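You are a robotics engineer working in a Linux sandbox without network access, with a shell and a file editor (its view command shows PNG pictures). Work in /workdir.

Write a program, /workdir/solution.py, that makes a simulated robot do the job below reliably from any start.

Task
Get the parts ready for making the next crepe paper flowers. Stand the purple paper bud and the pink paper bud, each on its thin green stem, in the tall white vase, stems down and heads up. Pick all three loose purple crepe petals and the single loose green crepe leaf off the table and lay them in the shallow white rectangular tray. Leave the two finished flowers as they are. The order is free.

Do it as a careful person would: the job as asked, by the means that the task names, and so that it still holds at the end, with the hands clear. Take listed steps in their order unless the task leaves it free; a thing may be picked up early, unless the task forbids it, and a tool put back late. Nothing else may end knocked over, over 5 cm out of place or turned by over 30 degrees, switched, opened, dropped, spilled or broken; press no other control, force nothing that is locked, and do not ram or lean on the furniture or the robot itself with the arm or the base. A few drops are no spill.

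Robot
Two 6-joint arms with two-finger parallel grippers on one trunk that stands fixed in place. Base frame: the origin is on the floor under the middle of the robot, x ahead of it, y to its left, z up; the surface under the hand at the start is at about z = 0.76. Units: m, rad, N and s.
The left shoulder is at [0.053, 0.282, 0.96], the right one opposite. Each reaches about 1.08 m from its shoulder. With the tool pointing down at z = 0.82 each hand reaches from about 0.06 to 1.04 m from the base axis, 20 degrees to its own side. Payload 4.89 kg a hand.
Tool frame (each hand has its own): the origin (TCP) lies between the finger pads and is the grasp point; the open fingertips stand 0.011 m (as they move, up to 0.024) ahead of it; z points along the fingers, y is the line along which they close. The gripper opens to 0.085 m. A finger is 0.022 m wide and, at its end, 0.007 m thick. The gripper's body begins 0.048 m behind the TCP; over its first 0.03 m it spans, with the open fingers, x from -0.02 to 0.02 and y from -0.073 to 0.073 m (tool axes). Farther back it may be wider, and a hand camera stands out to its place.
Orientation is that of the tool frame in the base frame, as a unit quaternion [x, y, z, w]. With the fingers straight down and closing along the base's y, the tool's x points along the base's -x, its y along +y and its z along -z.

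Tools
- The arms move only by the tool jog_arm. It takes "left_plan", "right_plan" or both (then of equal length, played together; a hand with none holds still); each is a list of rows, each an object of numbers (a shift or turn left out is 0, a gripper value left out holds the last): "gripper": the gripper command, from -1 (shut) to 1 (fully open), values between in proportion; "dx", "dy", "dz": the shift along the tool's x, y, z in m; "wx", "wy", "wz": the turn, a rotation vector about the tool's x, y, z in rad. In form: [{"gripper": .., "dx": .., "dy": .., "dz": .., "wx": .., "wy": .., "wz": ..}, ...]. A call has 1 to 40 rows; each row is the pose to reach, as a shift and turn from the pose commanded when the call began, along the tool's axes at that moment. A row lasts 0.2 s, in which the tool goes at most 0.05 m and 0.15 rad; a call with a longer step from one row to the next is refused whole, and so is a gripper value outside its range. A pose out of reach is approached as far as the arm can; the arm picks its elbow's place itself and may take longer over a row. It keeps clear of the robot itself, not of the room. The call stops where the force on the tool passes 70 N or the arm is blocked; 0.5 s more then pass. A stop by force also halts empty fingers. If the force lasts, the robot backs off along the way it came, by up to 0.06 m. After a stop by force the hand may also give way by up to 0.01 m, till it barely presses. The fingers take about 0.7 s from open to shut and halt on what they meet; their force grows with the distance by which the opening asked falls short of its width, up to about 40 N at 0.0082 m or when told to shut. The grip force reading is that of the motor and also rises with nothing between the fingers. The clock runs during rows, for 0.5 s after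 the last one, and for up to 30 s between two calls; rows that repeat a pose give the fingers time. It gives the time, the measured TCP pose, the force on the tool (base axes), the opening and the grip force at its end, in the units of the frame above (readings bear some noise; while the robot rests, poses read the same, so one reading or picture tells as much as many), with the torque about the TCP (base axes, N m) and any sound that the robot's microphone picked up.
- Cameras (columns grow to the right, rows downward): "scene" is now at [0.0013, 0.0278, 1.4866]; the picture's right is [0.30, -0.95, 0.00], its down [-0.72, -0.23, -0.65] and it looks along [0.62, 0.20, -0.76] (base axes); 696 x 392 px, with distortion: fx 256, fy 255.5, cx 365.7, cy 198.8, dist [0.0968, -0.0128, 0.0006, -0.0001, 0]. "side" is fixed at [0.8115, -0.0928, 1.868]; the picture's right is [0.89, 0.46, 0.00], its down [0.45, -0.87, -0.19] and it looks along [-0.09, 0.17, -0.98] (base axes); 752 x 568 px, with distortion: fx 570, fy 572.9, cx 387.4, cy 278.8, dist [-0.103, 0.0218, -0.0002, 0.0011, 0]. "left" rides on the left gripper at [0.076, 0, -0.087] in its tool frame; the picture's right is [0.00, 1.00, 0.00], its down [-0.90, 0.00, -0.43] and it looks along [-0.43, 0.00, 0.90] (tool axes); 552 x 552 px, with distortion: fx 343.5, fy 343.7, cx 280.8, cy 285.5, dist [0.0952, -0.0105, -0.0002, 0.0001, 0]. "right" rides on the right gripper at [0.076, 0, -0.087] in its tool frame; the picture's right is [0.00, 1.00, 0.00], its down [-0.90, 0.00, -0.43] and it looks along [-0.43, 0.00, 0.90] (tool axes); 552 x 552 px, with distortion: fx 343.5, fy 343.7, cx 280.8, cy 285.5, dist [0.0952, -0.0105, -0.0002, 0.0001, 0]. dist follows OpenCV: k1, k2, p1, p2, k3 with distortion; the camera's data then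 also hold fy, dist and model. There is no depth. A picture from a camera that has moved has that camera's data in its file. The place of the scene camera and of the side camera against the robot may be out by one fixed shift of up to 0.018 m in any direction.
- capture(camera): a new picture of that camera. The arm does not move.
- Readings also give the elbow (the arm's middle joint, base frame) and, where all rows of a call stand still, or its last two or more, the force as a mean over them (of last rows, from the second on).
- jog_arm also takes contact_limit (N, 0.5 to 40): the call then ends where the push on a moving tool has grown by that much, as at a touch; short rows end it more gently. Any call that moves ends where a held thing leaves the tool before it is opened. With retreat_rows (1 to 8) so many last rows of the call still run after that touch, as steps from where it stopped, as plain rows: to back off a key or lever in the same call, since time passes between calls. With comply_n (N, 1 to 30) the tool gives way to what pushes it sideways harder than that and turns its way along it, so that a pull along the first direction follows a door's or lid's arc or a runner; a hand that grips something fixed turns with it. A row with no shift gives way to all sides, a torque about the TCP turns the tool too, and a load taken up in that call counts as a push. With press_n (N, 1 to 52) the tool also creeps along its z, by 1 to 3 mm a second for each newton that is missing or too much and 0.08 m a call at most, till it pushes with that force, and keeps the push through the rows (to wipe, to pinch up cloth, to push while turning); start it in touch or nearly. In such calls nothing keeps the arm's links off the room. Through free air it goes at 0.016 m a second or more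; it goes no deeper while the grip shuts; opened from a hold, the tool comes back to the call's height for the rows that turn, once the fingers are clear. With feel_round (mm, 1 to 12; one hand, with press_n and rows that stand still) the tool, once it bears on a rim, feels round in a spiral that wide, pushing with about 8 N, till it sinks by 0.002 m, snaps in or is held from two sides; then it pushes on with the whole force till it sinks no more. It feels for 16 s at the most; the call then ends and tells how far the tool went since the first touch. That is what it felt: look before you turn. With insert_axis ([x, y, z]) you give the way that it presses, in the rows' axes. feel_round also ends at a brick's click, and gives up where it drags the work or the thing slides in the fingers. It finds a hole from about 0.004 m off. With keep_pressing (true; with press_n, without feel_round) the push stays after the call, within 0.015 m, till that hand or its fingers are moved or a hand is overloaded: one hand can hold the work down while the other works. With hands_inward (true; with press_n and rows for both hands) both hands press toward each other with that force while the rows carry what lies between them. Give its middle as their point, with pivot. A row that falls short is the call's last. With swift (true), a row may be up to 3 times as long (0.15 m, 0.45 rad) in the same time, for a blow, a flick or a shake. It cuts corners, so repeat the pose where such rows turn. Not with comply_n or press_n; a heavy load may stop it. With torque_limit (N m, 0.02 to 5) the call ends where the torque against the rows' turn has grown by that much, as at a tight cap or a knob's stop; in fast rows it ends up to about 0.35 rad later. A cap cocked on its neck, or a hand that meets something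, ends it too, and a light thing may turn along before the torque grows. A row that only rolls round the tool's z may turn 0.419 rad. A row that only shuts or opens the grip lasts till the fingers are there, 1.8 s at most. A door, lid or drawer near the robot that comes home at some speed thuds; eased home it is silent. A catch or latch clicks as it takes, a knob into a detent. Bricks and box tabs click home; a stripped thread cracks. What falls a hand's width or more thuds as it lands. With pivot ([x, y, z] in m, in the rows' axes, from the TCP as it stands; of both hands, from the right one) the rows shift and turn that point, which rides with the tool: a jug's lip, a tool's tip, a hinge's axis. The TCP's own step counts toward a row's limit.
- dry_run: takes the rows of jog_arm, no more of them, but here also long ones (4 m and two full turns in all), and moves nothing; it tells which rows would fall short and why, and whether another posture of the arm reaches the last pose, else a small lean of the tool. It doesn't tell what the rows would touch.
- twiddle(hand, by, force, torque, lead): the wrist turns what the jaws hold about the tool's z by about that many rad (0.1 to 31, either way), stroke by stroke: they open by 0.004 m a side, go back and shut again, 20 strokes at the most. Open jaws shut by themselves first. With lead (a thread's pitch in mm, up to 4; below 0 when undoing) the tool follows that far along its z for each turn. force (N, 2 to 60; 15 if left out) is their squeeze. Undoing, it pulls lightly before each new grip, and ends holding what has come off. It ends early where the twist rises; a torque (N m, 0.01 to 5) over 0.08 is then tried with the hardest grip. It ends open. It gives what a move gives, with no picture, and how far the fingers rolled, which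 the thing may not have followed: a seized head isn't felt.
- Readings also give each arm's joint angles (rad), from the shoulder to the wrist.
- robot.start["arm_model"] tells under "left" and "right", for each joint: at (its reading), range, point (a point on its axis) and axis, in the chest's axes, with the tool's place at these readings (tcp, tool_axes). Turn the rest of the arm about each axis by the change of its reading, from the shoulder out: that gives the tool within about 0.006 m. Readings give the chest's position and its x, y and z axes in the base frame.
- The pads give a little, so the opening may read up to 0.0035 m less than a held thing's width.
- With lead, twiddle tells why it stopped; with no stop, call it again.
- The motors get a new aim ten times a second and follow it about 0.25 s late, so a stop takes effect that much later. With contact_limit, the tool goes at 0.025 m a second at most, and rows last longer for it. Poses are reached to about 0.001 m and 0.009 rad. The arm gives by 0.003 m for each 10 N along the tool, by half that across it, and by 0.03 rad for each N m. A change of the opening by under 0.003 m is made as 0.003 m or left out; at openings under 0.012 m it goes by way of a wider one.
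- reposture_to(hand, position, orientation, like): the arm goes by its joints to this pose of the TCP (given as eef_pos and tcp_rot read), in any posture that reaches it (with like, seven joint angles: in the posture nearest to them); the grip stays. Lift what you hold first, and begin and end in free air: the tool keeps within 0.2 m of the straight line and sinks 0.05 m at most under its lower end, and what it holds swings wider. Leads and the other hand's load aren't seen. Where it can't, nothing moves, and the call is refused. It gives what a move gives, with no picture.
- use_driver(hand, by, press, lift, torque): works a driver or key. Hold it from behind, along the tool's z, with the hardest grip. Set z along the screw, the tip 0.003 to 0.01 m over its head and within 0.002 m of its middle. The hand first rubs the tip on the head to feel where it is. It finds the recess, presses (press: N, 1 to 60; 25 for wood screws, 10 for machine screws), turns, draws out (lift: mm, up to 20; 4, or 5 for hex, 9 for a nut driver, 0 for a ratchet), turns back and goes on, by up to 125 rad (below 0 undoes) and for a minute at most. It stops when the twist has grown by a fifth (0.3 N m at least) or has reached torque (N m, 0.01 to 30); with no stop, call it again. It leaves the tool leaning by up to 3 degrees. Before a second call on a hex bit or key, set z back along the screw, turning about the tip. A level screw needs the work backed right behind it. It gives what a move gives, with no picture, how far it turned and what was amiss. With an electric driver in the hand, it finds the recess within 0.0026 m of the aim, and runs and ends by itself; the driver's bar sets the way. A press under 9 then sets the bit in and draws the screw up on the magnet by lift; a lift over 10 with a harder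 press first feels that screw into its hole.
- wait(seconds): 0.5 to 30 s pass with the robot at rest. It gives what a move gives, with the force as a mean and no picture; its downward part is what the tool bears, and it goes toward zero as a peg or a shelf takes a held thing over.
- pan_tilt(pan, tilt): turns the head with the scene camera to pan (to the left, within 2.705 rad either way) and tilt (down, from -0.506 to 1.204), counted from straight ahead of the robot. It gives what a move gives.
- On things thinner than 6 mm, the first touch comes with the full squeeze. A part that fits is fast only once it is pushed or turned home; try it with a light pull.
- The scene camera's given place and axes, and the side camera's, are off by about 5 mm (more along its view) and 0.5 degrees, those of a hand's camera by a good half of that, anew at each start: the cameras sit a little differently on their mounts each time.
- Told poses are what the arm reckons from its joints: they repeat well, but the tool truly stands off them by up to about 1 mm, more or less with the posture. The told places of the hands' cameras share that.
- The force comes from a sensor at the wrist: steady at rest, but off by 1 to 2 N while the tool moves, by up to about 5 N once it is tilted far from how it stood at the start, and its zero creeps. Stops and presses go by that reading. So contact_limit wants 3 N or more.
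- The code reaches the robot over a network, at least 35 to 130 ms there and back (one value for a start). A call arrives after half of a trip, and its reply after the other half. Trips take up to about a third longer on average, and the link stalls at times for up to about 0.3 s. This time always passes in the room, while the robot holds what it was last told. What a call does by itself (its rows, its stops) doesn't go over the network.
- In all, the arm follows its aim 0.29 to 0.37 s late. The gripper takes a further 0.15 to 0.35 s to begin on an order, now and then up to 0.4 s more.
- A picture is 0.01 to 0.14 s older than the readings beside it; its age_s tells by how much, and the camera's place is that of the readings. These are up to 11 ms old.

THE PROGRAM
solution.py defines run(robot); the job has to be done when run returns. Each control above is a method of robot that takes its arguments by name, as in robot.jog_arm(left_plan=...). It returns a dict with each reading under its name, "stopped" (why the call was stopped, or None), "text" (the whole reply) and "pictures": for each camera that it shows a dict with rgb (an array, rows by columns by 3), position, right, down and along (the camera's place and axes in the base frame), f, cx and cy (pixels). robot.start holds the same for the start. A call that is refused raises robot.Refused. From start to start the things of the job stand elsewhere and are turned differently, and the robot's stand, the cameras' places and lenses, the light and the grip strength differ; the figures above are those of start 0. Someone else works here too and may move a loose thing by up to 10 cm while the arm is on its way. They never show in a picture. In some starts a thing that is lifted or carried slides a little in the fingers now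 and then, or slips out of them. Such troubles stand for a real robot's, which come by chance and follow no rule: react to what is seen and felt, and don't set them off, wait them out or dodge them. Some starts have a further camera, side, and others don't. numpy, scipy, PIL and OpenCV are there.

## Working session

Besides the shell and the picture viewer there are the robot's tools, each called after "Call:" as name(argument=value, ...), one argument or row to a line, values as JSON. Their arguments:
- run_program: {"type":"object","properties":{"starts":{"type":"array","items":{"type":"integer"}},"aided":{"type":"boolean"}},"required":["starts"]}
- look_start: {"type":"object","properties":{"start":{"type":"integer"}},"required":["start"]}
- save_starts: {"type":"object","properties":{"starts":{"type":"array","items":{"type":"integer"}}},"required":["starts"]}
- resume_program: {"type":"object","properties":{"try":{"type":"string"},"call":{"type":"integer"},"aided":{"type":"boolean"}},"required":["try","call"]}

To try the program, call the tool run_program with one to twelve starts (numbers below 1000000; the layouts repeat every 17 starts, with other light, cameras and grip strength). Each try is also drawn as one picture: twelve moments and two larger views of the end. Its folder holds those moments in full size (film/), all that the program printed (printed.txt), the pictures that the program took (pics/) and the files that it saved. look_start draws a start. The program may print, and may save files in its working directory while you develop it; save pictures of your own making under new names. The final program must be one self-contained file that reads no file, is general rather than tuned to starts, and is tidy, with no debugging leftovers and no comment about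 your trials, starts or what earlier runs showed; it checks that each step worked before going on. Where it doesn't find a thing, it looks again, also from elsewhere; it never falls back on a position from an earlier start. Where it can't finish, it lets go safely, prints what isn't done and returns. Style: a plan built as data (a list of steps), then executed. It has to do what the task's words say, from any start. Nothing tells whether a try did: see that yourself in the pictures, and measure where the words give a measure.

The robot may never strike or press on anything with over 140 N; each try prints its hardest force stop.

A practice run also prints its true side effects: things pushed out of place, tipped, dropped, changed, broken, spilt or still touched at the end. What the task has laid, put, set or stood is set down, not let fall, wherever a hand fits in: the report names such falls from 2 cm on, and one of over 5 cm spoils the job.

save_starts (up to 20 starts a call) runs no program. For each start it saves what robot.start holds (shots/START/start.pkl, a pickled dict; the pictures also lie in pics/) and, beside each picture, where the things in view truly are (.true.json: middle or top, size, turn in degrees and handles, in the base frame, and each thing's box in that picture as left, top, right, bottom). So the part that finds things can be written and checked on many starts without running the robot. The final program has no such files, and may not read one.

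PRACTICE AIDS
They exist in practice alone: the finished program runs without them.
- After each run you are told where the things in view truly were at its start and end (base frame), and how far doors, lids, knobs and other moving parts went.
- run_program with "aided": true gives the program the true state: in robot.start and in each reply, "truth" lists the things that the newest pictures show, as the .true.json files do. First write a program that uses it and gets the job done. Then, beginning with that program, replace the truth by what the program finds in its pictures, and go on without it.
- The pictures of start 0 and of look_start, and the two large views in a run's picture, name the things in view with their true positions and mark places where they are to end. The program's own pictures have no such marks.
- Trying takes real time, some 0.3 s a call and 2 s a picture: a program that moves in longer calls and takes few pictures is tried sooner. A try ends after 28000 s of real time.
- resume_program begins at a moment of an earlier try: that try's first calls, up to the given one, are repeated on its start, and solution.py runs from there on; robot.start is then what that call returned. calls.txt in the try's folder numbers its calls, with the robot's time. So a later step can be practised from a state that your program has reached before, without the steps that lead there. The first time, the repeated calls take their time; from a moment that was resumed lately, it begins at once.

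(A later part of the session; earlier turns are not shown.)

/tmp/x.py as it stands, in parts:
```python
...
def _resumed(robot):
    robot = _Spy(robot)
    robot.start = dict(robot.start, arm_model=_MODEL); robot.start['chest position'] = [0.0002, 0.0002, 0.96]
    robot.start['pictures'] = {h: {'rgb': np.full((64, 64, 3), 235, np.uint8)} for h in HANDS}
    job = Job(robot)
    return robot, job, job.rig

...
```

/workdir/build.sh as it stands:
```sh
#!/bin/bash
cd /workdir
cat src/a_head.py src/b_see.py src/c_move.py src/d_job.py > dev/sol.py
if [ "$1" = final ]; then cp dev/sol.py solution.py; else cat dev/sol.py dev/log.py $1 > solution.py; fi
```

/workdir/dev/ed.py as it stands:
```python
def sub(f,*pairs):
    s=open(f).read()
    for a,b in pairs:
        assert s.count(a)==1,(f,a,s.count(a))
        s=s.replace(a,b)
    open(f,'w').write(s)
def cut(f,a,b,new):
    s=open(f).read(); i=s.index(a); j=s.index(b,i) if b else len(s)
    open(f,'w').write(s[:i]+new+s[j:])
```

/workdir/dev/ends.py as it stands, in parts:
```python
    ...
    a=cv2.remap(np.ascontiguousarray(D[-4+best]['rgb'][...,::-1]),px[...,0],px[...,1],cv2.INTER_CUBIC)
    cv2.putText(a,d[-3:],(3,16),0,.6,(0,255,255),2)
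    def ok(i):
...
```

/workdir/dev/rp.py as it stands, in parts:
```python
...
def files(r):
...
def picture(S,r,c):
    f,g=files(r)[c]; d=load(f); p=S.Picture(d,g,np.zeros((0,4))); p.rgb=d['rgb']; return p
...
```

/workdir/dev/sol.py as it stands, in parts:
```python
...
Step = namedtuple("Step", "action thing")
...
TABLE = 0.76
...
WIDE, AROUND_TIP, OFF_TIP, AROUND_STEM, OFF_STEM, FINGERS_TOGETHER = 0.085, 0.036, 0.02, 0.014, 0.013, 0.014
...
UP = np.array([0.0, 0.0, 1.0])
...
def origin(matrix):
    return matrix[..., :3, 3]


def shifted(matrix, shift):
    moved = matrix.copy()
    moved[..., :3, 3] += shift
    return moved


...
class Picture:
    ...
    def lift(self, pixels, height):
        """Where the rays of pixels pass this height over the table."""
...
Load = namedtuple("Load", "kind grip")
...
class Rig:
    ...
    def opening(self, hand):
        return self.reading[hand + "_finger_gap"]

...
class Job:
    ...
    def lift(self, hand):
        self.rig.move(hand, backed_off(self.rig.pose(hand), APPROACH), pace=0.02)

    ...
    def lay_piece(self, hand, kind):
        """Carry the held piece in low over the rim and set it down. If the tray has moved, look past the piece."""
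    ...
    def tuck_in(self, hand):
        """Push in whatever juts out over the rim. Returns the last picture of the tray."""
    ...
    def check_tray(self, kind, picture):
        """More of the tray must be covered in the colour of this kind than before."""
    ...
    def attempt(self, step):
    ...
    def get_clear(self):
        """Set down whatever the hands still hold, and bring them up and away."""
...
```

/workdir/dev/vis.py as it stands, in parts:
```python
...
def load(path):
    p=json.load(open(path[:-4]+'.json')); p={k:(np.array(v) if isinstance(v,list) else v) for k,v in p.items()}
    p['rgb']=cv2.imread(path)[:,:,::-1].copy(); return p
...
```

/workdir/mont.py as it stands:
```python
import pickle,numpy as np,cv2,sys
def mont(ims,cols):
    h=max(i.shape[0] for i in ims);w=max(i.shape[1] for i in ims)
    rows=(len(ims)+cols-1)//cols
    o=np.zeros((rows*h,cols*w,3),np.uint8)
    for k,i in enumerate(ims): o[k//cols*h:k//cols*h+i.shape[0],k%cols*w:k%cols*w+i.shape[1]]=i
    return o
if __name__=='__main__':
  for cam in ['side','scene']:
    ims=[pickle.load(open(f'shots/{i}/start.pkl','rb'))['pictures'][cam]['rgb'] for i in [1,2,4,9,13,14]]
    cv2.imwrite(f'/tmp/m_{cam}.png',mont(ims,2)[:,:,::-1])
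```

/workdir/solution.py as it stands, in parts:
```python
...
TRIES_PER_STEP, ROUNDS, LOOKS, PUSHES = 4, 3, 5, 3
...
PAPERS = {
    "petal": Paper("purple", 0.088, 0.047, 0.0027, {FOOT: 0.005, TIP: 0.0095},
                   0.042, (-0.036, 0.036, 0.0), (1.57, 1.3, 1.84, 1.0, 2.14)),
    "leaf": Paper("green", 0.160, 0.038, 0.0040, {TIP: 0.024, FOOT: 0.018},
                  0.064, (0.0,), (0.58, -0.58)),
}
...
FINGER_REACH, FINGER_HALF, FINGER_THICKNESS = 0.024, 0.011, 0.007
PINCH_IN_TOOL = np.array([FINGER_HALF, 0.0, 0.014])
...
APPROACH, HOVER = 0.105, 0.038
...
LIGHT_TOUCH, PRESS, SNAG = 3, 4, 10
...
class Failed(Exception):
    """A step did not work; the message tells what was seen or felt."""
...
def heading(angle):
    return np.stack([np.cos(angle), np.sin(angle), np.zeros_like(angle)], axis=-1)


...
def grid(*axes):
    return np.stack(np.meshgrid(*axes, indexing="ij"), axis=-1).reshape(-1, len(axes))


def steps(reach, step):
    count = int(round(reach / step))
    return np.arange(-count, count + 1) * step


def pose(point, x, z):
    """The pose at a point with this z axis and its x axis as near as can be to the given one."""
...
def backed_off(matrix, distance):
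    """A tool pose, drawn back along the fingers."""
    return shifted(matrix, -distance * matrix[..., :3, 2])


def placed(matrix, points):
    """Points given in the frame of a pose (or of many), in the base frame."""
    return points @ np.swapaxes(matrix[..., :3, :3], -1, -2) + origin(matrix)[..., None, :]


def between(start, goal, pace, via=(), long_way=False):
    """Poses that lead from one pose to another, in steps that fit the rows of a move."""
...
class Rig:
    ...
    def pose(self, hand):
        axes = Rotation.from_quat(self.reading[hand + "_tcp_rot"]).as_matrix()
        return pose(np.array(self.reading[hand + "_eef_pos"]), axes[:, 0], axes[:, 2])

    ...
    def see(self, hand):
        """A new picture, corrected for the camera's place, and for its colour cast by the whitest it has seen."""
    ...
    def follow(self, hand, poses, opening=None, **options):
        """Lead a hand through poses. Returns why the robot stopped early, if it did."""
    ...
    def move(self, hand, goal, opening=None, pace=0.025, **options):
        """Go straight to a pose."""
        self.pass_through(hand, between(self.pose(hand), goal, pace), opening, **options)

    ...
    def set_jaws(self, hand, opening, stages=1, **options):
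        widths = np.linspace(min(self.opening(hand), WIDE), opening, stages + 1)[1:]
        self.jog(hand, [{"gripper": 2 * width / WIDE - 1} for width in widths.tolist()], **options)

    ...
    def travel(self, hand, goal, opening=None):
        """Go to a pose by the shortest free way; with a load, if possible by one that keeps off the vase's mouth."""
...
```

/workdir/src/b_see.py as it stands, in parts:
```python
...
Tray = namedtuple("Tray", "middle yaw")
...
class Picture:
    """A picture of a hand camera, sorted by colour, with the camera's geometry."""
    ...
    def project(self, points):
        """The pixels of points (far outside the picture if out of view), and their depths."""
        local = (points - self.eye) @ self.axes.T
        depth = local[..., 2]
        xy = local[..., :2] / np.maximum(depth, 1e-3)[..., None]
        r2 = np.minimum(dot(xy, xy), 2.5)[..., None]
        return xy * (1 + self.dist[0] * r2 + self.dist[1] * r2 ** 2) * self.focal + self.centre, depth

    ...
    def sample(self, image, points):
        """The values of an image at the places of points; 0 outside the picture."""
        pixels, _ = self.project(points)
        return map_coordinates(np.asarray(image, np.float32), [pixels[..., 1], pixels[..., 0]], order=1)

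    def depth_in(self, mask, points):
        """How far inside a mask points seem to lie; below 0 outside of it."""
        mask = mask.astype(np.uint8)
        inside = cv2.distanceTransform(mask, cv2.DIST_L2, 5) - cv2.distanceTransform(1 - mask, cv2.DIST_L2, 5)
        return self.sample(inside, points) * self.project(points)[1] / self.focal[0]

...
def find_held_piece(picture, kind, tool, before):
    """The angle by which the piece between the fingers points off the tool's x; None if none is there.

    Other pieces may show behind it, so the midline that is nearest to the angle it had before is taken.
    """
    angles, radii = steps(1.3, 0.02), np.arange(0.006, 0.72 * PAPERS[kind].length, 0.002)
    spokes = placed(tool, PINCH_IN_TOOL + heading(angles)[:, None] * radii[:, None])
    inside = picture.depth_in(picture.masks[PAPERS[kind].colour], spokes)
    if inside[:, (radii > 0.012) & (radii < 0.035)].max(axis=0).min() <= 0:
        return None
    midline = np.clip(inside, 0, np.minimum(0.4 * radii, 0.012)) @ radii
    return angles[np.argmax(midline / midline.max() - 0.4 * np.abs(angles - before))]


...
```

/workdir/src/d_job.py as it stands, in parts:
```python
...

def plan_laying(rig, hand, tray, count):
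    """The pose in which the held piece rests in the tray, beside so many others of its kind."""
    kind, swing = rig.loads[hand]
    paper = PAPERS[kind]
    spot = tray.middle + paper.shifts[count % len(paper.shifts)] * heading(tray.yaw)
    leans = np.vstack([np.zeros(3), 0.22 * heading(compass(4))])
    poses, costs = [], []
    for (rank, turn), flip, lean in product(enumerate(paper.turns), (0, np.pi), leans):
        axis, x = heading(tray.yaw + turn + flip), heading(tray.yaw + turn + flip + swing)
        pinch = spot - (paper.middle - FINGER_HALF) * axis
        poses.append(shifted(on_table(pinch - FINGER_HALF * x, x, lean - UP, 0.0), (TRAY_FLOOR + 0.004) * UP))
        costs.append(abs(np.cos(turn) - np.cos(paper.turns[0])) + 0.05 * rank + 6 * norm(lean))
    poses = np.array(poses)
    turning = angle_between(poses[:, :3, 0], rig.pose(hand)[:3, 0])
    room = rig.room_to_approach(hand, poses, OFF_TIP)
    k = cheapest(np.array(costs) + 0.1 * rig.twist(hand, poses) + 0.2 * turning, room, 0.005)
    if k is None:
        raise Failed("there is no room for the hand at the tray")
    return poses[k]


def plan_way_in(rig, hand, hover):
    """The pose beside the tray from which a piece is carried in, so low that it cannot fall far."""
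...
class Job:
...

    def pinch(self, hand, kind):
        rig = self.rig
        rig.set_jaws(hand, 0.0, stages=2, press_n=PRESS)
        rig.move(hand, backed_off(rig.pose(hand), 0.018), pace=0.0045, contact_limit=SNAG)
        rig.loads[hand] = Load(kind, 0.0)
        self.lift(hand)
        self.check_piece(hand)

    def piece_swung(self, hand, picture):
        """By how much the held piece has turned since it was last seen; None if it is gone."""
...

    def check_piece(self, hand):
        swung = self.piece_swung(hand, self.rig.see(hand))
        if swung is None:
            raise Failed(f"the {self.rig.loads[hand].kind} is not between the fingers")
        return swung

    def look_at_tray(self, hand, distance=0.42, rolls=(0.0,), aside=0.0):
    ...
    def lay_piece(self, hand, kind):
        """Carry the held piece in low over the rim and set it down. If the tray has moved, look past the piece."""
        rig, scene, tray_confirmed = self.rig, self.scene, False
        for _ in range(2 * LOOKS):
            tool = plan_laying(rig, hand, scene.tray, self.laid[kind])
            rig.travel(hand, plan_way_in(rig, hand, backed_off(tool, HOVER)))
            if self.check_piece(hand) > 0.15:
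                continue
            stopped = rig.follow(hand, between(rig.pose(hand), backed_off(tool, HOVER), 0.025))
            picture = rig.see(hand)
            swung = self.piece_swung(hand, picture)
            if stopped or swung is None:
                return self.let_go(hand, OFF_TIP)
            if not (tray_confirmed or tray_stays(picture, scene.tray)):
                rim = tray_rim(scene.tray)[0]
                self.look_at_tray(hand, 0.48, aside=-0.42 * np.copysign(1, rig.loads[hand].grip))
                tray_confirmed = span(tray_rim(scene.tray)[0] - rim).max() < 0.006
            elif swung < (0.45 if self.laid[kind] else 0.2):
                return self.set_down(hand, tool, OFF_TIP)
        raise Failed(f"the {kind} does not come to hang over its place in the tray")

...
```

Call:
resume_program(
  try="runs/031_start246813",
  call=83,
  aided=true,
)

```text
start 246813: the program crashed; ended at 129 s after 3 calls; force stops 0; side effects: none; picture: runs/034_start246813/film.png
truly, at the start (base frame, m): paper bud middle [0.934, 0.126, 0.767], turned -88.0 degrees; tall vase middle [0.791, -0.155, 0.855], turned 172.0 degrees; paper bud middle [0.975, 0.131, 0.767], turned -91.0 degrees; crepe petal middle [0.887, -0.214, 0.761], its own corners [[0.874, -0.189, 0.762], [0.868, -0.229, 0.762], [0.903, -0.233, 0.762], [0.905, -0.192, 0.762]], 100% lying open; petal tray middle [0.558, 0.065, 0.771], turned 111.0 degrees; crepe petal middle [0.717, 0.032, 0.761], its own corners [[0.691, 0.02, 0.762], [0.731, 0.011, 0.762], [0.737, 0.047, 0.762], [0.696, 0.052, 0.761]], 100% lying open; crepe petal middle [0.813, 0.156, 0.761], its own corners [[0.791, 0.138, 0.762], [0.832, 0.139, 0.762], [0.828, 0.175, 0.762], [0.788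, 0.17, 0.761]], 100% lying open; crepe leaf middle [0.65, -0.25, 0.762], its own corners [[0.607, -0.264, 0.76], [0.681, -0.264, 0.76], [0.68, -0.236, 0.766], [0.606, -0.24, 0.766]], 100% lying open
truly, at the end (base frame, m): paper bud middle [0.934, 0.126, 0.767], turned -88.0 degrees; tall vase middle [0.791, -0.155, 0.855], turned 172.0 degrees; paper bud middle [0.975, 0.131, 0.767], turned -91.0 degrees; crepe petal middle [0.887, -0.214, 0.761], its own corners [[0.874, -0.189, 0.762], [0.868, -0.229, 0.762], [0.903, -0.233, 0.762], [0.905, -0.192, 0.762]], 100% lying open; petal tray middle [0.559, 0.066, 0.771], turned 111.0 degrees; crepe petal middle [0.717, 0.032, 0.761], its own corners [[0.691, 0.02, 0.762], [0.731, 0.011, 0.762], [0.737, 0.047, 0.762], [0.696, 0.052, 0.761]], 100% lying open; crepe petal middle [0.803, 0.161, 0.777], its own corners [[0.78, 0.148, 0.78], [0.817, 0.15, 0.763], [0.814, 0.179, 0.77], [0.778, 0.165, 0.783]], 78% lying open; crepe leaf middle [0.557, 0.061, 0.772], its own corners [[0.513, 0.069, 0.775], [0.579, 0.036, 0.767], [0.59, 0.057, 0.772], [0.525, 0.09, 0.782]], 100% lying open; florist wire middle [0.81, 0.403, 0.761]; ball tool middle [1.025, 0.128, 0.765], turned -86.0 degrees; florist wire middle [0.81, 0.424, 0.761]; florist wire middle [0.81, 0.445, 0.761]; light green florist tape middle [0.75, 0.5, 0.766], turned -90.0 degrees; gift note middle [0.88, 0.5, 0.761], its own corners [[0.835, 0.472, 0.76], [0.925, 0.472, 0.76], [0.925, 0.527, 0.76], [0.835, 0.527, 0.76]], 100% lying open; crumpled paper scrap middle [1.117, -0.082, 0.772], turned 10.0 degrees; crepe sheet middle [1.09, 0.425, 0.76], its own corners [[0.964, 0.503, 0.76], [0.966, 0.343, 0.76], [1.216, 0.347, 0.76], [1.214, 0.507, 0.76]], 100%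 lying open
start 0.7865 gap 0.0013 F [-5.4, 1.9, -1.7] STOP
up 0.8043 gap 0.0017 F [-0.7, 0.2, -0.3] 
[('crepe petal', [0.811, 0.161, 0.793], 0.81)]
Traceback (most recent call last):
  File "solution.py", line 1692, in run
    job.lift(h); tell('lift'); truth()
    ~~~~~~~~^^^
  File "solution.py", line 1619, in g
    r = f(*a, **k)
  File "solution.py", line 1237, in lift
    self.rig.move(hand, backed_off(self.rig.pose(hand), APPROACH), pace=0.02)
    ~~~~~~~~~~~~~^^^^^^^^^^^^^^^^^^^^^^^^^^^^^^^^^^^^^^^^^^^^^^^^^^^^^^^^^^^^
  File "solution.py", line 851, in move
    self.pass_through(hand, between(self.pose(hand), goal, pace), opening, **options)
    ~~~~~~~~~~~~~~~~~^^^^^^^^^^^^^^^^^^^^^^^^^^^^^^^^^^^^^^^^^^^^^^^^^^^^^^^^^^^^^^^^
  File "solution.py", line 847, in pass_through
    raise Failed(f"the {hand} hand did not get to its place ({stopped or 'it fell short'})")
<run_path>.Failed: the left hand did not get to its place (stopped in row 5 (left hand): the held thing left the tool; the commanded pose is now the measured one)
```

Call:
resume_program(
  try="runs/018_start182",
  call=91,
  aided=true,
)

```text
start 182: the program ran to its end; ended at 163 s after 4 calls; force stops 0; side effects: none; picture: runs/035_start182/film.png
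truly, at the start (base frame, m): paper bud middle [0.884, 0.076, 0.767], turned -88.0 degrees; tall vase middle [0.68, -0.151, 0.855], turned 149.0 degrees; paper bud middle [0.925, 0.081, 0.767], turned -91.0 degrees; crepe petal middle [0.837, -0.264, 0.761], its own corners [[0.824, -0.239, 0.762], [0.818, -0.279, 0.762], [0.853, -0.283, 0.762], [0.855, -0.242, 0.762]], 100% lying open; petal tray middle [0.427, 0.141, 0.771], turned 22.0 degrees; crepe petal middle [0.667, -0.018, 0.761], its own corners [[0.641, -0.03, 0.762], [0.681, -0.039, 0.762], [0.687, -0.003, 0.762], [0.646, 0.002, 0.761]], 100% lying open; crepe petal middle [0.763, 0.106, 0.761], its own corners [[0.741, 0.088, 0.762], [0.781, 0.089, 0.762], [0.778, 0.125, 0.762], [0.738, 0.12, 0.761]], 100% lying open; crepe leaf middle [0.6, -0.3, 0.762], its own corners [[0.557, -0.314, 0.76], [0.631, -0.314, 0.76], [0.63, -0.286, 0.766], [0.556, -0.29, 0.766]], 100% lying open
truly, at the end (base frame, m): paper bud middle [0.884, 0.076, 0.767], turned -88.0 degrees; tall vase middle [0.68, -0.151, 0.855], turned 149.0 degrees; paper bud middle [0.925, 0.081, 0.767], turned -91.0 degrees; crepe petal middle [0.837, -0.264, 0.761], its own corners [[0.824, -0.239, 0.762], [0.818, -0.279, 0.762], [0.853, -0.283, 0.762], [0.855, -0.242, 0.762]], 100% lying open; petal tray middle [0.427, 0.14, 0.771], turned 22.0 degrees; crepe petal middle [0.67, -0.025, 0.777], its own corners [[0.648, -0.039, 0.787], [0.681, -0.037, 0.764], [0.681, -0.013, 0.762], [0.647, -0.01, 0.784]], 78% lying open; crepe petal middle [0.392, 0.129, 0.774], its own corners [[0.373, 0.147, 0.768], [0.387, 0.109, 0.767], [0.408, 0.114, 0.768], [0.399, 0.154, 0.768]], 86% lying open; crepe leaf middle [0.419, 0.139, 0.769], its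 own corners [[0.399, 0.099, 0.769], [0.448, 0.154, 0.774], [0.43, 0.171, 0.767], [0.381, 0.115, 0.765]], 100% lying open; ball tool middle [0.975, 0.078, 0.765], turned -86.0 degrees; pink paper flower middle [1.025, -0.311, 0.792], turned -90.0 degrees; crumpled paper scrap middle [1.067, -0.132, 0.772], turned 10.0 degrees; magenta paper flower middle [1.006, -0.374, 0.793], turned -90.0 degrees; florist wire middle [0.76, 0.353, 0.761]; scrap dish middle [1.085, -0.14, 0.78], turned -90.0 degrees; crumpled paper scrap middle [1.085, -0.16, 0.772], turned -90.0 degrees; crumpled paper scrap middle [1.102, -0.13, 0.772], turned -40.0 degrees
truly, parts that move: glue gun switch turns from -12 (shut) to 12 (open) degrees: -12 at the start, -12 to -12 on the way, -12 at the end; glue gun trigger turns from 0 (shut) to 18 (open) degrees: -0 at the start, -0 to -0 on the way, -0 at the end; pliers handle turns from 0 (shut) to 24 (open) degrees: 12 at the start, 12 to 12 on the way, 12 at the end
start 0.7901 gap 0.0 F [0.7, -0.1, 4.2] STOP
up 0.8050 gap 0.0 F [0.5, -0.5, -0.2] 
[('crepe petal', [0.67, -0.025, 0.777], 0.78)]
lift 0.9103 gap 0.0 F [0.1, -0.1, 0.6] 
[('crepe petal', [0.67, -0.025, 0.777], 0.78)]
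```

Call:
resume_program(
  try="runs/029_start306",
  call=116,
  aided=true,
)

```text
start 306: the program ran to its end; ended at 193 s after 4 calls; force stops 0; side effects: petal is still touched; picture: runs/036_start306/film.png
truly, at the start (base frame, m): paper bud middle [0.934, 0.126, 0.767], turned -88.0 degrees; tall vase middle [0.99, -0.079, 0.855], turned -103.0 degrees; paper bud middle [0.975, 0.131, 0.767], turned -91.0 degrees; crepe petal middle [0.887, -0.214, 0.761], its own corners [[0.874, -0.189, 0.762], [0.868, -0.229, 0.762], [0.903, -0.233, 0.762], [0.905, -0.192, 0.762]], 100% lying open; petal tray middle [0.484, 0.07, 0.771], turned -147.0 degrees; crepe petal middle [0.717, 0.032, 0.761], its own corners [[0.691, 0.02, 0.762], [0.731, 0.011, 0.762], [0.737, 0.047, 0.762], [0.696, 0.052, 0.761]], 100% lying open; crepe petal middle [0.813, 0.156, 0.761], its own corners [[0.791, 0.138, 0.762], [0.832, 0.139, 0.762], [0.828, 0.175, 0.762], [0.788, 0.17, 0.761]], 100% lying open; crepe leaf middle [0.65, -0.25, 0.762], its own corners [[0.607, -0.264, 0.76], [0.681, -0.264, 0.76], [0.68, -0.236, 0.766], [0.606, -0.24, 0.766]], 100% lying open
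truly, at the end (base frame, m): paper bud middle [0.934, 0.126, 0.767], turned -88.0 degrees; tall vase middle [0.99, -0.079, 0.855], turned -103.0 degrees; paper bud middle [0.975, 0.131, 0.767], turned -91.0 degrees; crepe petal middle [0.451, 0.023, 0.772], its own corners [[0.425, 0.023, 0.768], [0.459, 0.002, 0.767], [0.472, 0.031, 0.766], [0.434, 0.043, 0.768]], 92% lying open; petal tray middle [0.484, 0.07, 0.771], turned -147.0 degrees; crepe petal middle [0.714, 0.038, 0.903], its own corners [[0.694, 0.031, 0.887], [0.732, 0.023, 0.902], [0.73, 0.053, 0.907], [0.694, 0.047, 0.89]], 75% lying open; crepe petal middle [0.519, 0.107, 0.771], its own corners [[0.535, 0.086, 0.768], [0.531, 0.126, 0.766], [0.499, 0.119, 0.766], [0.512, 0.08, 0.768]], 96% lying open; crepe leaf middle [0.478, 0.059, 0.769], its own corners [[0.436, 0.045, 0.764], [0.509, 0.049, 0.772], [0.508, 0.067, 0.776], [0.435, 0.069, 0.771]], 96% lying open; ball tool middle [1.025, 0.128, 0.765], turned -86.0 degrees; florist wire middle [0.81, 0.403, 0.761]; florist wire middle [0.81, 0.424, 0.761]; pink paper flower middle [1.075, -0.261, 0.792], turned -90.0 degrees
truly, parts that move: pliers handle turns from 0 (shut) to 24 (open) degrees: 12 at the start, 12 to 12 on the way, 12 at the end
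start 0.7883 gap 0.0015 F [-0.5, -0.9, -0.2] STOP
up 0.8063 gap 0.0015 F [0.1, 0.2, -0.3] 
[('crepe petal', [0.715, 0.037, 0.798], 0.73)]
lift 0.9118 gap 0.0015 F [-0.5, -0.1, -1.1] 
[('crepe petal', [0.714, 0.038, 0.903], 0.74)]
```

```bash
cd /workdir && sed -i 's/cv2.putText(a,d\[-3:\]/cv2.putText(a,d.split("start")[1]/' dev/ends.py && python dev/ends.py 031 2>&1 | tail -3
```

```text
(no output)
```

View /tmp/m.png

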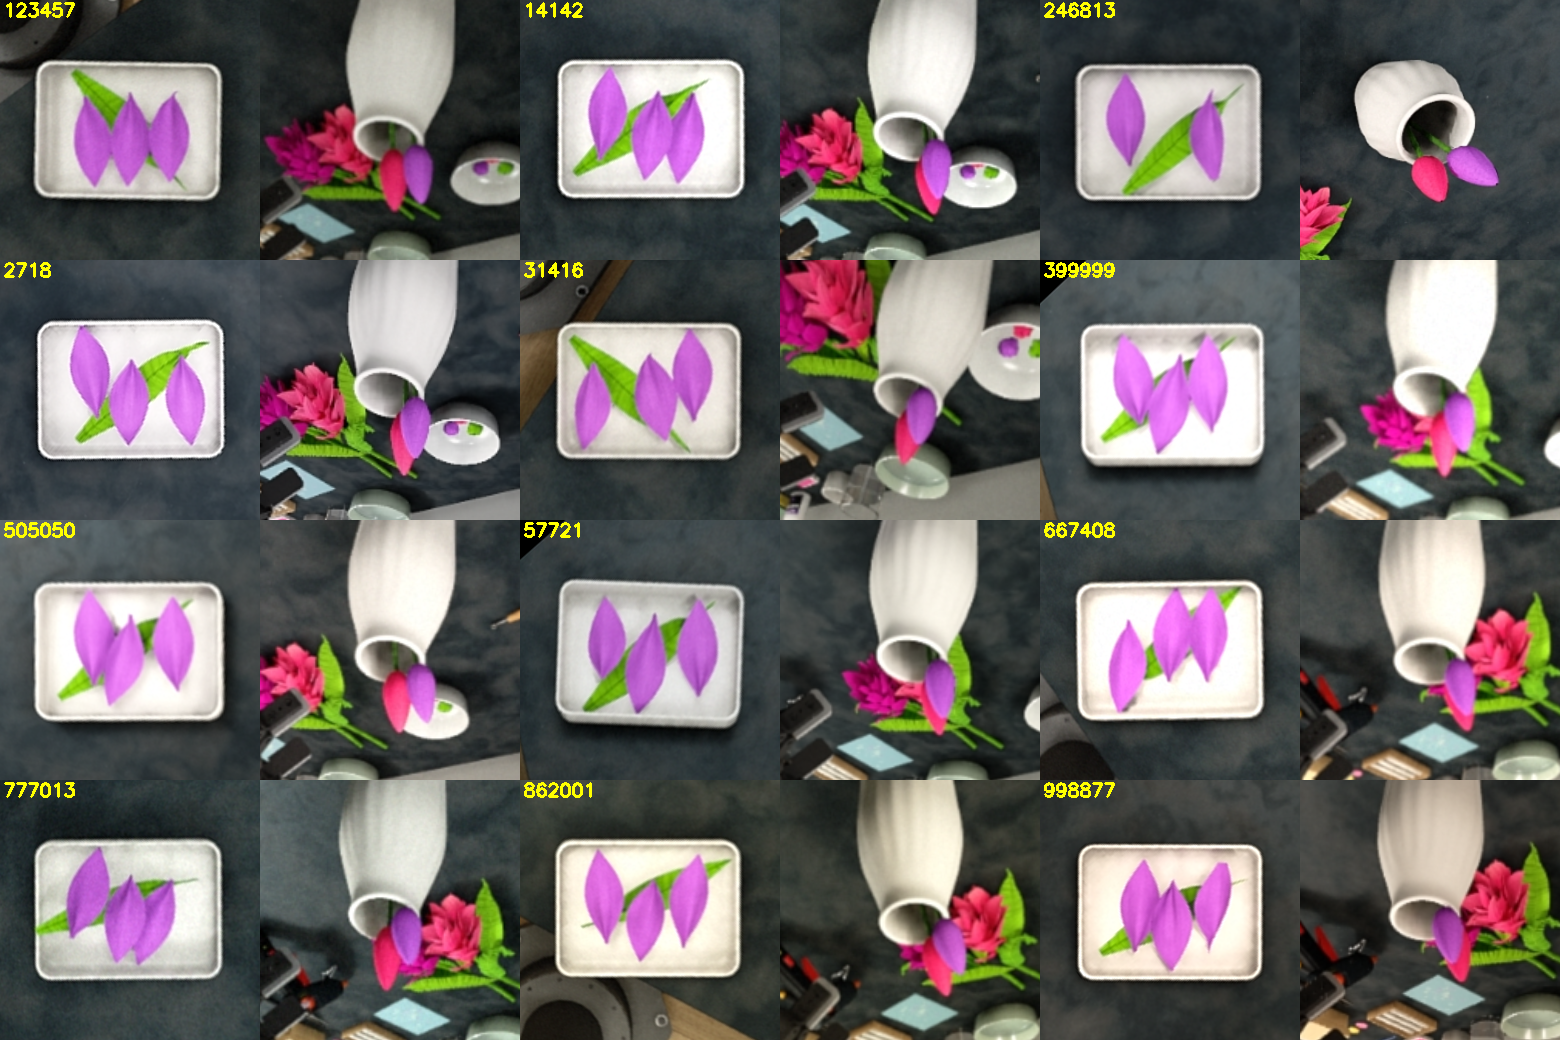

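```bash
cd /workdir && python - <<'E'
import sys; sys.path[:0]=['dev']
from ed import sub
sub('src/b_see.py',
('''    Other pieces may show behind it, so the midline that is nearest to the angle it had before is taken.
    """
    angles, radii = steps(1.3, 0.02), np.arange(0.006, 0.72 * PAPERS[kind].length, 0.002)
    spokes = placed(tool, PINCH_IN_TOOL + heading(angles)[:, None] * radii[:, None])
    inside = picture.depth_in(picture.masks[PAPERS[kind].colour], spokes)
    if inside[:, (radii > 0.012) & (radii < 0.035)].max(axis=0).min() <= 0:
        return None
''','''    Other pieces may show behind it, so the midline that is nearest to the angle it had before is taken.
    A piece that hangs straight down shows only at the fingertips, and keeps that angle.
    """
    colour = picture.masks[PAPERS[kind].colour]
    angles, radii = steps(1.3, 0.02), np.arange(0.006, 0.72 * PAPERS[kind].length, 0.002)
    inside = picture.depth_in(colour, placed(tool, PINCH_IN_TOOL + heading(angles)[:, None] * radii[:, None]))
    if inside[:, (radii > 0.012) & (radii < 0.035)].max(axis=0).min() <= 0:
        at_tips = grid(FINGER_HALF + steps(0.004, 0.001), steps(0.003, 0.001), [FINGER_REACH])
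        return before if picture.sample(colour, placed(tool, at_tips)).mean() > 0.15 else None
'''))
sub('src/d_job.py',
('''def plan_laying(rig, hand, tray, count):
    """The pose in which the held piece rests in the tray, beside so many others of its kind."""
    kind, swing = rig.loads[hand]
    paper = PAPERS[kind]
''','''def plan_laying(rig, hand, tray, count, swing):
    """The pose in which a piece, held at this angle, rests in the tray beside so many others of its kind."""
    paper = PAPERS[rig.loads[hand].kind]
'''),
('''    def pinch(self, hand, kind):
        rig = self.rig
        rig.set_jaws(hand, 0.0, stages=2, press_n=PRESS)
        rig.move(hand, backed_off(rig.pose(hand), 0.018), pace=0.0045, contact_limit=SNAG)
''','''    def pinch(self, hand, kind):
        """Shut the fingers on a piece and ease it off the table. If it catches, it gets one more gentle pull."""
        rig = self.rig
        rig.set_jaws(hand, 0.0, stages=2, press_n=PRESS)
        eased_off = backed_off(rig.pose(hand), 0.018)
        if rig.follow(hand, between(rig.pose(hand), eased_off, 0.0045), contact_limit=SNAG):
            rig.move(hand, eased_off, pace=0.003, contact_limit=SNAG)
'''),
('''    def check_piece(self, hand):
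        swung = self.piece_swung(hand, self.rig.see(hand))
        if swung is None:
            raise Failed(f"the {self.rig.loads[hand].kind} is not between the fingers")
        return swung
''','''    def check_piece(self, hand):
        if self.piece_swung(hand, self.rig.see(hand)) is None:
            raise Failed(f"the {self.rig.loads[hand].kind} is not between the fingers")
'''),
('''        """Carry the held piece in low over the rim and set it down. If the tray has moved, look past the piece."""
        rig, scene, tray_confirmed = self.rig, self.scene, False
        for _ in range(2 * LOOKS):
            tool = plan_laying(rig, hand, scene.tray, self.laid[kind])
            rig.travel(hand, plan_way_in(rig, hand, backed_off(tool, HOVER)))
            if self.check_piece(hand) > 0.15:
                continue
''','''        """Carry the held piece in low over the rim and set it down. If the tray has moved, look past the piece.

        The piece may swing each time the hand turns, so all but the first corrections for that are made only in part.
        """
        rig, scene = self.rig, self.scene
        allowed_for, tray_confirmed = 0.0, False
        for look in range(2 * LOOKS):
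            allowed_for += (1.0 if look < 2 else 0.55) * (rig.loads[hand].grip - allowed_for)
            tool = plan_laying(rig, hand, scene.tray, self.laid[kind], allowed_for)
            rig.travel(hand, plan_way_in(rig, hand, backed_off(tool, HOVER)))
            self.check_piece(hand)
            if abs(rig.loads[hand].grip - allowed_for) > 0.15:
                continue
'''))
E
./build.sh final; awk 'length>120{print FILENAME": "FNR}' solution.py
cat > dev/t_hang.py <<'E'
import sys,glob,re,cv2; sys.path[:0]=['/workdir','/workdir/dev']
import rp, numpy as np, sol as S
def tool_of(D):
    ax=np.array([D['right'],D['down'],D['along']]); t2c=np.array([[0, 1, 0], [-0.903, 0, -0.43], [-0.43, 0, 0.903]])
    R=ax.T@t2c; return S.pose(np.array(D['position'])-R@S.CAMERA_IN_TOOL,R[:,0],R[:,2])
def show(f,kind):
    D=rp.load(f); p=S.Picture(D,0.001,np.zeros((0,4))); T=tool_of(D)
    a=S.grid(S.FINGER_HALF + S.steps(0.004, 0.001), S.steps(0.003, 0.001), [S.FINGER_REACH])
    return round(float(p.sample(p.masks[S.PAPERS[kind].colour],S.placed(T,a)).mean()),2),S.find_held_piece(p,kind,T,0.123),p.project(S.placed(T,a))[0][[0,-1]].round().tolist()
for n in ('194_left','195_left','129_left','168_right'): print(n,show('/workdir/runs/031_start246813/pics/'+n+'.png','petal'))
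for d in sorted(glob.glob('/workdir/runs/02[3-9]*')):
    try: L=[l for l in open(d+'/log.txt') if 'truth' not in l]; F=rp.files(d)
    except Exception: continue
    kind=None
    for i,l in enumerate(L):
        if l.startswith('>> pinch'): kind=l.split(',')[2].strip()[:-1]
        if '= find_held_piece None' in l:
            c=[int(m[1]) for x in L[:i] for m in [re.match(r'\s+#(\d+) capture',x)] if m][-1]
            print(d[-12:],c,kind,show(F[c][0],kind)[:2])
E
python dev/t_hang.py
```

```text
194_left (0.62, 0.123, [[273.0, 324.0], [289.0, 306.0]])
195_left (0.62, 0.123, [[273.0, 324.0], [289.0, 305.0]])
129_left (0.14, np.float64(0.1), [[273.0, 324.0], [289.0, 306.0]])
168_right (0.49, np.float64(0.1), [[273.0, 324.0], [289.0, 306.0]])
025_start222 175 petal (0.04, np.float64(-0.08))
028_start171 52 leaf (0.0, None)
028_start174 46 leaf (0.0, None)
028_start181 71 petal (0.0, None)
028_start183 94 petal (0.0, None)
028_start184 47 leaf (0.0, None)
```

```bash
cd /workdir && sed -i 's/placed(tool, at_tips)).mean() > 0.15/placed(tool, at_tips)).mean() > 0.05/' src/b_see.py && cat > dev/x_s3.py <<'E'

def run(robot):
    robot, job, rig = _resumed(robot)
    h = 'left'
    job.scene.tray = Tray(np.array([0.559, 0.066, TABLE]), np.radians(111)); job.scene.vase = np.array([0.791, -0.155, TABLE])
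    job.laid['petal'] = 2; job.covered['petal'] = 1.7 * 0.0027
    rig.loads[h] = Load('petal', 0.0)
    try:
        job.check_piece(h); job.lay_piece(h, 'petal'); job.check_tray('petal', job.tuck_in(h)); print('laid')
    except Failed as e:
        print(e); job.get_clear(); print(job.attempt(Step('lay_in_tray', 'petal')))
E
cat dev/resume_head.py dev/x_s3.py > /tmp/x.py && ./build.sh /tmp/x.py
```

```text
(no output)
```

Call:
resume_program(
  try="runs/031_start246813",
  call=162,
  aided=true,
)

```text
start 246813: the program ran to its end; ended at 321 s after 27 calls; force stops 1, the hardest at 94 N; side effects: none; picture: runs/037_start246813/film.png
truly, at the start (base frame, m): paper bud middle [0.934, 0.126, 0.767], turned -88.0 degrees; tall vase middle [0.791, -0.155, 0.855], turned 172.0 degrees; paper bud middle [0.975, 0.131, 0.767], turned -91.0 degrees; crepe petal middle [0.887, -0.214, 0.761], its own corners [[0.874, -0.189, 0.762], [0.868, -0.229, 0.762], [0.903, -0.233, 0.762], [0.905, -0.192, 0.762]], 100% lying open; petal tray middle [0.558, 0.065, 0.771], turned 111.0 degrees; crepe petal middle [0.717, 0.032, 0.761], its own corners [[0.691, 0.02, 0.762], [0.731, 0.011, 0.762], [0.737, 0.047, 0.762], [0.696, 0.052, 0.761]], 100% lying open; crepe petal middle [0.813, 0.156, 0.761], its own corners [[0.791, 0.138, 0.762], [0.832, 0.139, 0.762], [0.828, 0.175, 0.762], [0.788, 0.17, 0.761]], 100% lying open; crepe leaf middle [0.65, -0.25, 0.762], its own corners [[0.607, -0.264, 0.76], [0.681, -0.264, 0.76], [0.68, -0.236, 0.766], [0.606, -0.24, 0.766]], 100% lying open
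truly, at the end (base frame, m): paper bud middle [0.934, 0.126, 0.767], turned -88.0 degrees; tall vase middle [0.791, -0.155, 0.855], turned 172.0 degrees; paper bud middle [0.975, 0.131, 0.767], turned -91.0 degrees; crepe petal middle [0.573, 0.027, 0.774], its own corners [[0.56, 0.006, 0.767], [0.595, 0.026, 0.769], [0.584, 0.046, 0.769], [0.546, 0.03, 0.772]], 87% lying open; petal tray middle [0.559, 0.066, 0.771], turned 111.0 degrees; crepe petal middle [0.557, 0.105, 0.771], its own corners [[0.539, 0.085, 0.768], [0.578, 0.097, 0.766], [0.565, 0.126, 0.766], [0.53, 0.106, 0.768]], 96% lying open; crepe petal middle [0.839, 0.159, 0.858], its own corners [[0.854, 0.143, 0.851], [0.822, 0.157, 0.868], [0.826, 0.17, 0.871], [0.86, 0.156, 0.854]], 50% lying open; crepe leaf middle [0.561, 0.049, 0.772], its own corners [[0.518, 0.058, 0.775], [0.583, 0.024, 0.767], [0.595, 0.045, 0.772], [0.529, 0.078, 0.782]], 100% lying open; glue gun middle [0.863, -0.488, 0.821], turned -90.0 degrees; glue gun trigger middle [0.88, -0.488, 0.795], turned to -0.0 degrees (shut 0.0, open 18.0); glue gun cord middle [0.768, -0.774, 0.768]; wire stand middle [0.933, -0.488, 0.766], turned to 0.1 degrees (shut 0.0, open 95.0); pliers handle middle [0.945, -0.626, 0.767], turned to 12.0 degrees (shut 0.0, open 24.0); long-nose pliers middle [0.968, -0.66, 0.767], turned -4.0 degrees
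truly, parts that move: glue gun trigger turns from 0 (shut) to 18 (open) degrees: -0 at the start, -0 to -0 on the way, -0 at the end; pliers handle turns from 0 (shut) to 24 (open) degrees: 12 at the start, 12 to 12 on the way, 12 at the end; wire stand turns from 0 (shut) to 95 (open) degrees: 0.1 at the start, 0.1 to 0.1 on the way, 0.1 at the end
the left hand did not get to its place (stopped in row 3 (left hand): the force on the tool passed its limit at 94 N (the readings are from after the stop); the commanded pose is now the measured one)
left hand: the left hand did not get to its place (stopped in row 4 (left hand): the held thing left the tool; the commanded pose is now the measured one)
petal: no loose petal is to be seen
False
```

```bash
cd /workdir && head -42 runs/037_start246813/log.txt | grep -v -E "truth (paper|tall|petal tray|crepe leaf|crepe sheet|florist|ball|light|gift|crumpled|glue|wire|pliers|long|scrap|pink|magenta)" | cut -c1-230; echo; grep -E "#|sound" runs/034_start246813/log.txt | cut -c1-200; ls runs/037_start246813/pics runs/037_start246813/film | tr '\n' ' '
```

```text
>> check_piece [., left]
   #1 capture left
        truth crepe petal [0.573, 0.027, 0.774] {'lies_open': 0.87}
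        truth crepe petal [0.557, 0.105, 0.771] {'lies_open': 0.96}
        truth crepe petal [0.857, 0.156, 0.864] {'lies_open': 0.22}
  = find_held_piece 0.0 (0.0s)
>> lay_piece [., left, petal]
  = plan_laying Pose([0.5982 0.081  0.792 ],x[-0.93 -0.36  0.  ],z[ 0.  0. -1.]) (0.0s)
   #2 left 4 rows  t 268.4 [0.8406, 0.1646, 0.9057] gap 0.0017 F [2.2, -0.8, -10.3] stopped in row 3 (left hand): the force on the tool passed its limit at 94 N (the readings are from after the stop); the commanded pose is now the
!! FAILED Failed('the left hand did not get to its place (stopped in row 3 (left hand): the force on the tool passed its limit at 94 N (the readings are from after the stop); the commanded pose is now the measured one)')
>> get_clear [.]
>> draw_back [., right]
>> draw_back [., left]
   #3 capture left
        truth crepe petal [0.573, 0.027, 0.774] {'lies_open': 0.87}
        truth crepe petal [0.557, 0.105, 0.771] {'lies_open': 0.96}
        truth crepe petal [0.849, 0.157, 0.862] {'lies_open': 0.3}

   #1 left 6 rows {'contact_limit': 10} t 127.8 [0.7639, 0.1525, 0.8043] gap 0.0017 F [-0.7, 0.2, -0.3] 
   #2 capture left
   #3 left 6 rows  t 129.3 [0.764, 0.1532, 0.8743] gap 0.0 F [-0.2, 0.2, 0.0] stopped in row 5 (left hand): the held thing left the tool; the commanded pose is now the measured one
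runs/037_start246813/film: 00_123s.png 01_138s.png 02_149s.png 03_167s.png 04_177s.png 05_198s.png 06_211s.png 07_235s.png 08_250s.png 09_277s.png 10_294s.png 11_321s.png  runs/037_start246813/pics: 197_left.json 197_left.png 199_left.json 199_left.png 204_left.json 204_left.png 206_right.json 206_right.png 208_left.json 208_left.png 210_right.json 210_right.png 213_left.json 213_left.png 216_left.json 216_left.png 218_left.json 218_left.png 221_right.json 221_right.png 224_right.json 224_right.png 226_right.json 226_right.png 
```

```bash
cd /workdir && python - <<'E'
import sys; sys.path[:0]=['.','dev']
import cv2,numpy as np,glob,json
from mont import mont
from vis import load
import sol as S
ims=[]
for f in ['runs/037_start246813/pics/'+n+'.png' for n in ('199_left','204_left','208_left','213_left','216_left','218_left')]+['runs/031_start246813/pics/'+n+'.png' for n in ('200_left','211_left','213_left','228_left','230_left','252_left')]:
    D=load(f); p=S.Picture(D,.085,np.zeros((0,4))); c,dep=p.project(np.array([0.845,0.157,0.83])); r=.09/dep*p.focal[0]
    M=np.array([[130/r,0,130-c[0]*130/r],[0,130/r,130-c[1]*130/r]])
    i=cv2.warpAffine(np.ascontiguousarray(D['rgb'][...,::-1]),M,(260,260),flags=cv2.INTER_CUBIC)
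    for q,col in (([0.857,0.156,0.76],(0,255,255)),([0.766,0.153,0.76],(0,0,255))):
        x=p.project(np.array(q))[0]; x=M@[x[0],x[1],1]; cv2.circle(i,(int(x[0]),int(x[1])),4,col,1)
    cv2.putText(i,f[5:8]+' '+f.split('/')[-1][:3],(3,14),0,.5,(0,255,255),1); ims.append(i)
cv2.imwrite('/tmp/m.png',mont(ims,6))
E
```

```text
(no output)
```

View /tmp/m.png

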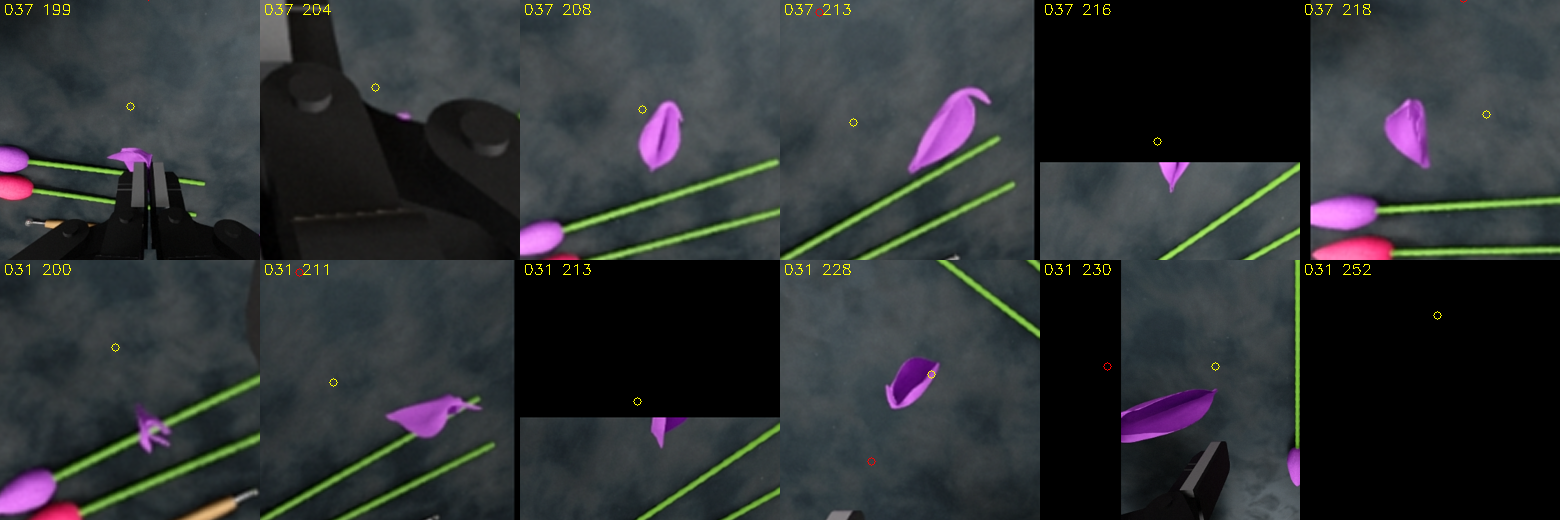

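```bash
cd /workdir && cat > dev/x_s4.py <<'E'

def run(robot):
    robot, job, rig = _resumed(robot)
    h = 'left'
    def tell(tag):
        print(tag, origin(rig.pose(h)), 'gap', rig.opening(h), 'F', rig.reading[h + '_contact_force'], (rig.reading.get('stopped') or '')[25:70])
    def truth():
        print([(t['centre'], t['lies_open']) for t in robot.capture(camera=h)['truth'] if t['name'] == 'crepe petal' and t['centre'][1] > 0.12])
    tell('start'); truth()
    for k in range(7):
        a = rig.pose(h); rig.follow(h, between(a, shifted(a, -0.0165 * UP), 0.0045), contact_limit=10); tell('down')
        if k % 2: truth()
    rig.set_jaws(h, OFF_TIP); tell('open'); job.lift(h); tell('lift'); truth()
E
cat dev/resume_head.py dev/x_s4.py > /tmp/x.py && ./build.sh /tmp/x.py
```

```text
(no output)
```

Call:
resume_program(
  try="runs/031_start246813",
  call=162,
  aided=true,
)

```text
start 246813: the program ran to its end; ended at 282 s after 14 calls; force stops 0; side effects: none; picture: runs/038_start246813/film.png
truly, at the start (base frame, m): paper bud middle [0.934, 0.126, 0.767], turned -88.0 degrees; tall vase middle [0.791, -0.155, 0.855], turned 172.0 degrees; paper bud middle [0.975, 0.131, 0.767], turned -91.0 degrees; crepe petal middle [0.887, -0.214, 0.761], its own corners [[0.874, -0.189, 0.762], [0.868, -0.229, 0.762], [0.903, -0.233, 0.762], [0.905, -0.192, 0.762]], 100% lying open; petal tray middle [0.558, 0.065, 0.771], turned 111.0 degrees; crepe petal middle [0.717, 0.032, 0.761], its own corners [[0.691, 0.02, 0.762], [0.731, 0.011, 0.762], [0.737, 0.047, 0.762], [0.696, 0.052, 0.761]], 100% lying open; crepe petal middle [0.813, 0.156, 0.761], its own corners [[0.791, 0.138, 0.762], [0.832, 0.139, 0.762], [0.828, 0.175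, 0.762], [0.788, 0.17, 0.761]], 100% lying open; crepe leaf middle [0.65, -0.25, 0.762], its own corners [[0.607, -0.264, 0.76], [0.681, -0.264, 0.76], [0.68, -0.236, 0.766], [0.606, -0.24, 0.766]], 100% lying open
truly, at the end (base frame, m): paper bud middle [0.934, 0.126, 0.767], turned -88.0 degrees; tall vase middle [0.791, -0.155, 0.855], turned 172.0 degrees; paper bud middle [0.975, 0.131, 0.767], turned -91.0 degrees; crepe petal middle [0.573, 0.027, 0.774], its own corners [[0.56, 0.006, 0.767], [0.595, 0.026, 0.769], [0.584, 0.046, 0.769], [0.546, 0.03, 0.772]], 87% lying open; petal tray middle [0.559, 0.066, 0.771], turned 111.0 degrees; crepe petal middle [0.557, 0.105, 0.771], its own corners [[0.539, 0.085, 0.768], [0.578, 0.097, 0.766], [0.565, 0.126, 0.766], [0.53, 0.106, 0.768]], 96% lying open; crepe petal middle [0.84, 0.158, 0.842], its own corners [[0.852, 0.142, 0.836], [0.827, 0.148, 0.856], [0.834, 0.17, 0.846], [0.851, 0.163, 0.822]], 51% lying open; crepe leaf middle [0.561, 0.049, 0.772], its own corners [[0.518, 0.058, 0.775], [0.583, 0.024, 0.767], [0.595, 0.045, 0.772], [0.529, 0.078, 0.782]], 100% lying open; ball tool middle [1.025, 0.128, 0.765], turned -86.0 degrees; florist wire middle [0.81, 0.403, 0.761]; florist wire middle [0.81, 0.424, 0.761]; florist wire middle [0.81, 0.445, 0.761]; gift note middle [0.88, 0.5, 0.761], its own corners [[0.835, 0.472, 0.76], [0.925, 0.472, 0.76], [0.925, 0.527, 0.76], [0.835, 0.527, 0.76]], 100% lying open; light green florist tape middle [0.75, 0.5, 0.766], turned -90.0 degrees; crepe sheet middle [1.09, 0.425, 0.76], its own corners [[0.964, 0.503, 0.76], [0.966, 0.343, 0.76], [1.216, 0.347, 0.76], [1.214, 0.507, 0.76]], 100% lying open; crumpled paper scrap middle [1.117, -0.082, 0.772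], turned 10.0 degrees
start [0.858  0.1635 0.9096] gap 0.0008 F [-0.4, 0.3, -1.0] 
[([0.857, 0.156, 0.864], 0.22)]
down [0.8569 0.1638 0.9011] gap 0.0008 F [-0.9, 0.7, 0.3] nd): the force on the tool changed by as much
down [0.857  0.1638 0.8879] gap 0.0004 F [-1.0, 0.8, 2.1] 
[([0.849, 0.158, 0.856], 0.45)]
down [0.8574 0.1635 0.871 ] gap 0.0004 F [-0.4, 0.4, 2.0] 
down [0.8567 0.1635 0.8547] gap 0.0008 F [-0.3, 0.3, 4.2] 
[([0.845, 0.158, 0.845], 0.45)]
down [0.857  0.1638 0.8502] gap 0.0 F [0.1, 0.4, -0.5] nd): the force on the tool changed by as much
down [0.8574 0.164  0.8503] gap 0.0 F [0.5, 0.1, -3.8] nd): the force on the tool changed by as much
[([0.845, 0.159, 0.843], 0.45)]
down [0.8576 0.1644 0.8508] gap 0.0 F [0.3, 0.2, -3.2] nd): the force on the tool changed by as much
open [0.8579 0.1657 0.853 ] gap 0.0204 F [-0.9, 3.4, 0.1] 
lift [0.8567 0.164  0.9544] gap 0.0199 F [-0.4, 1.0, -0.2] 
[([0.84, 0.158, 0.843], 0.51)]
```

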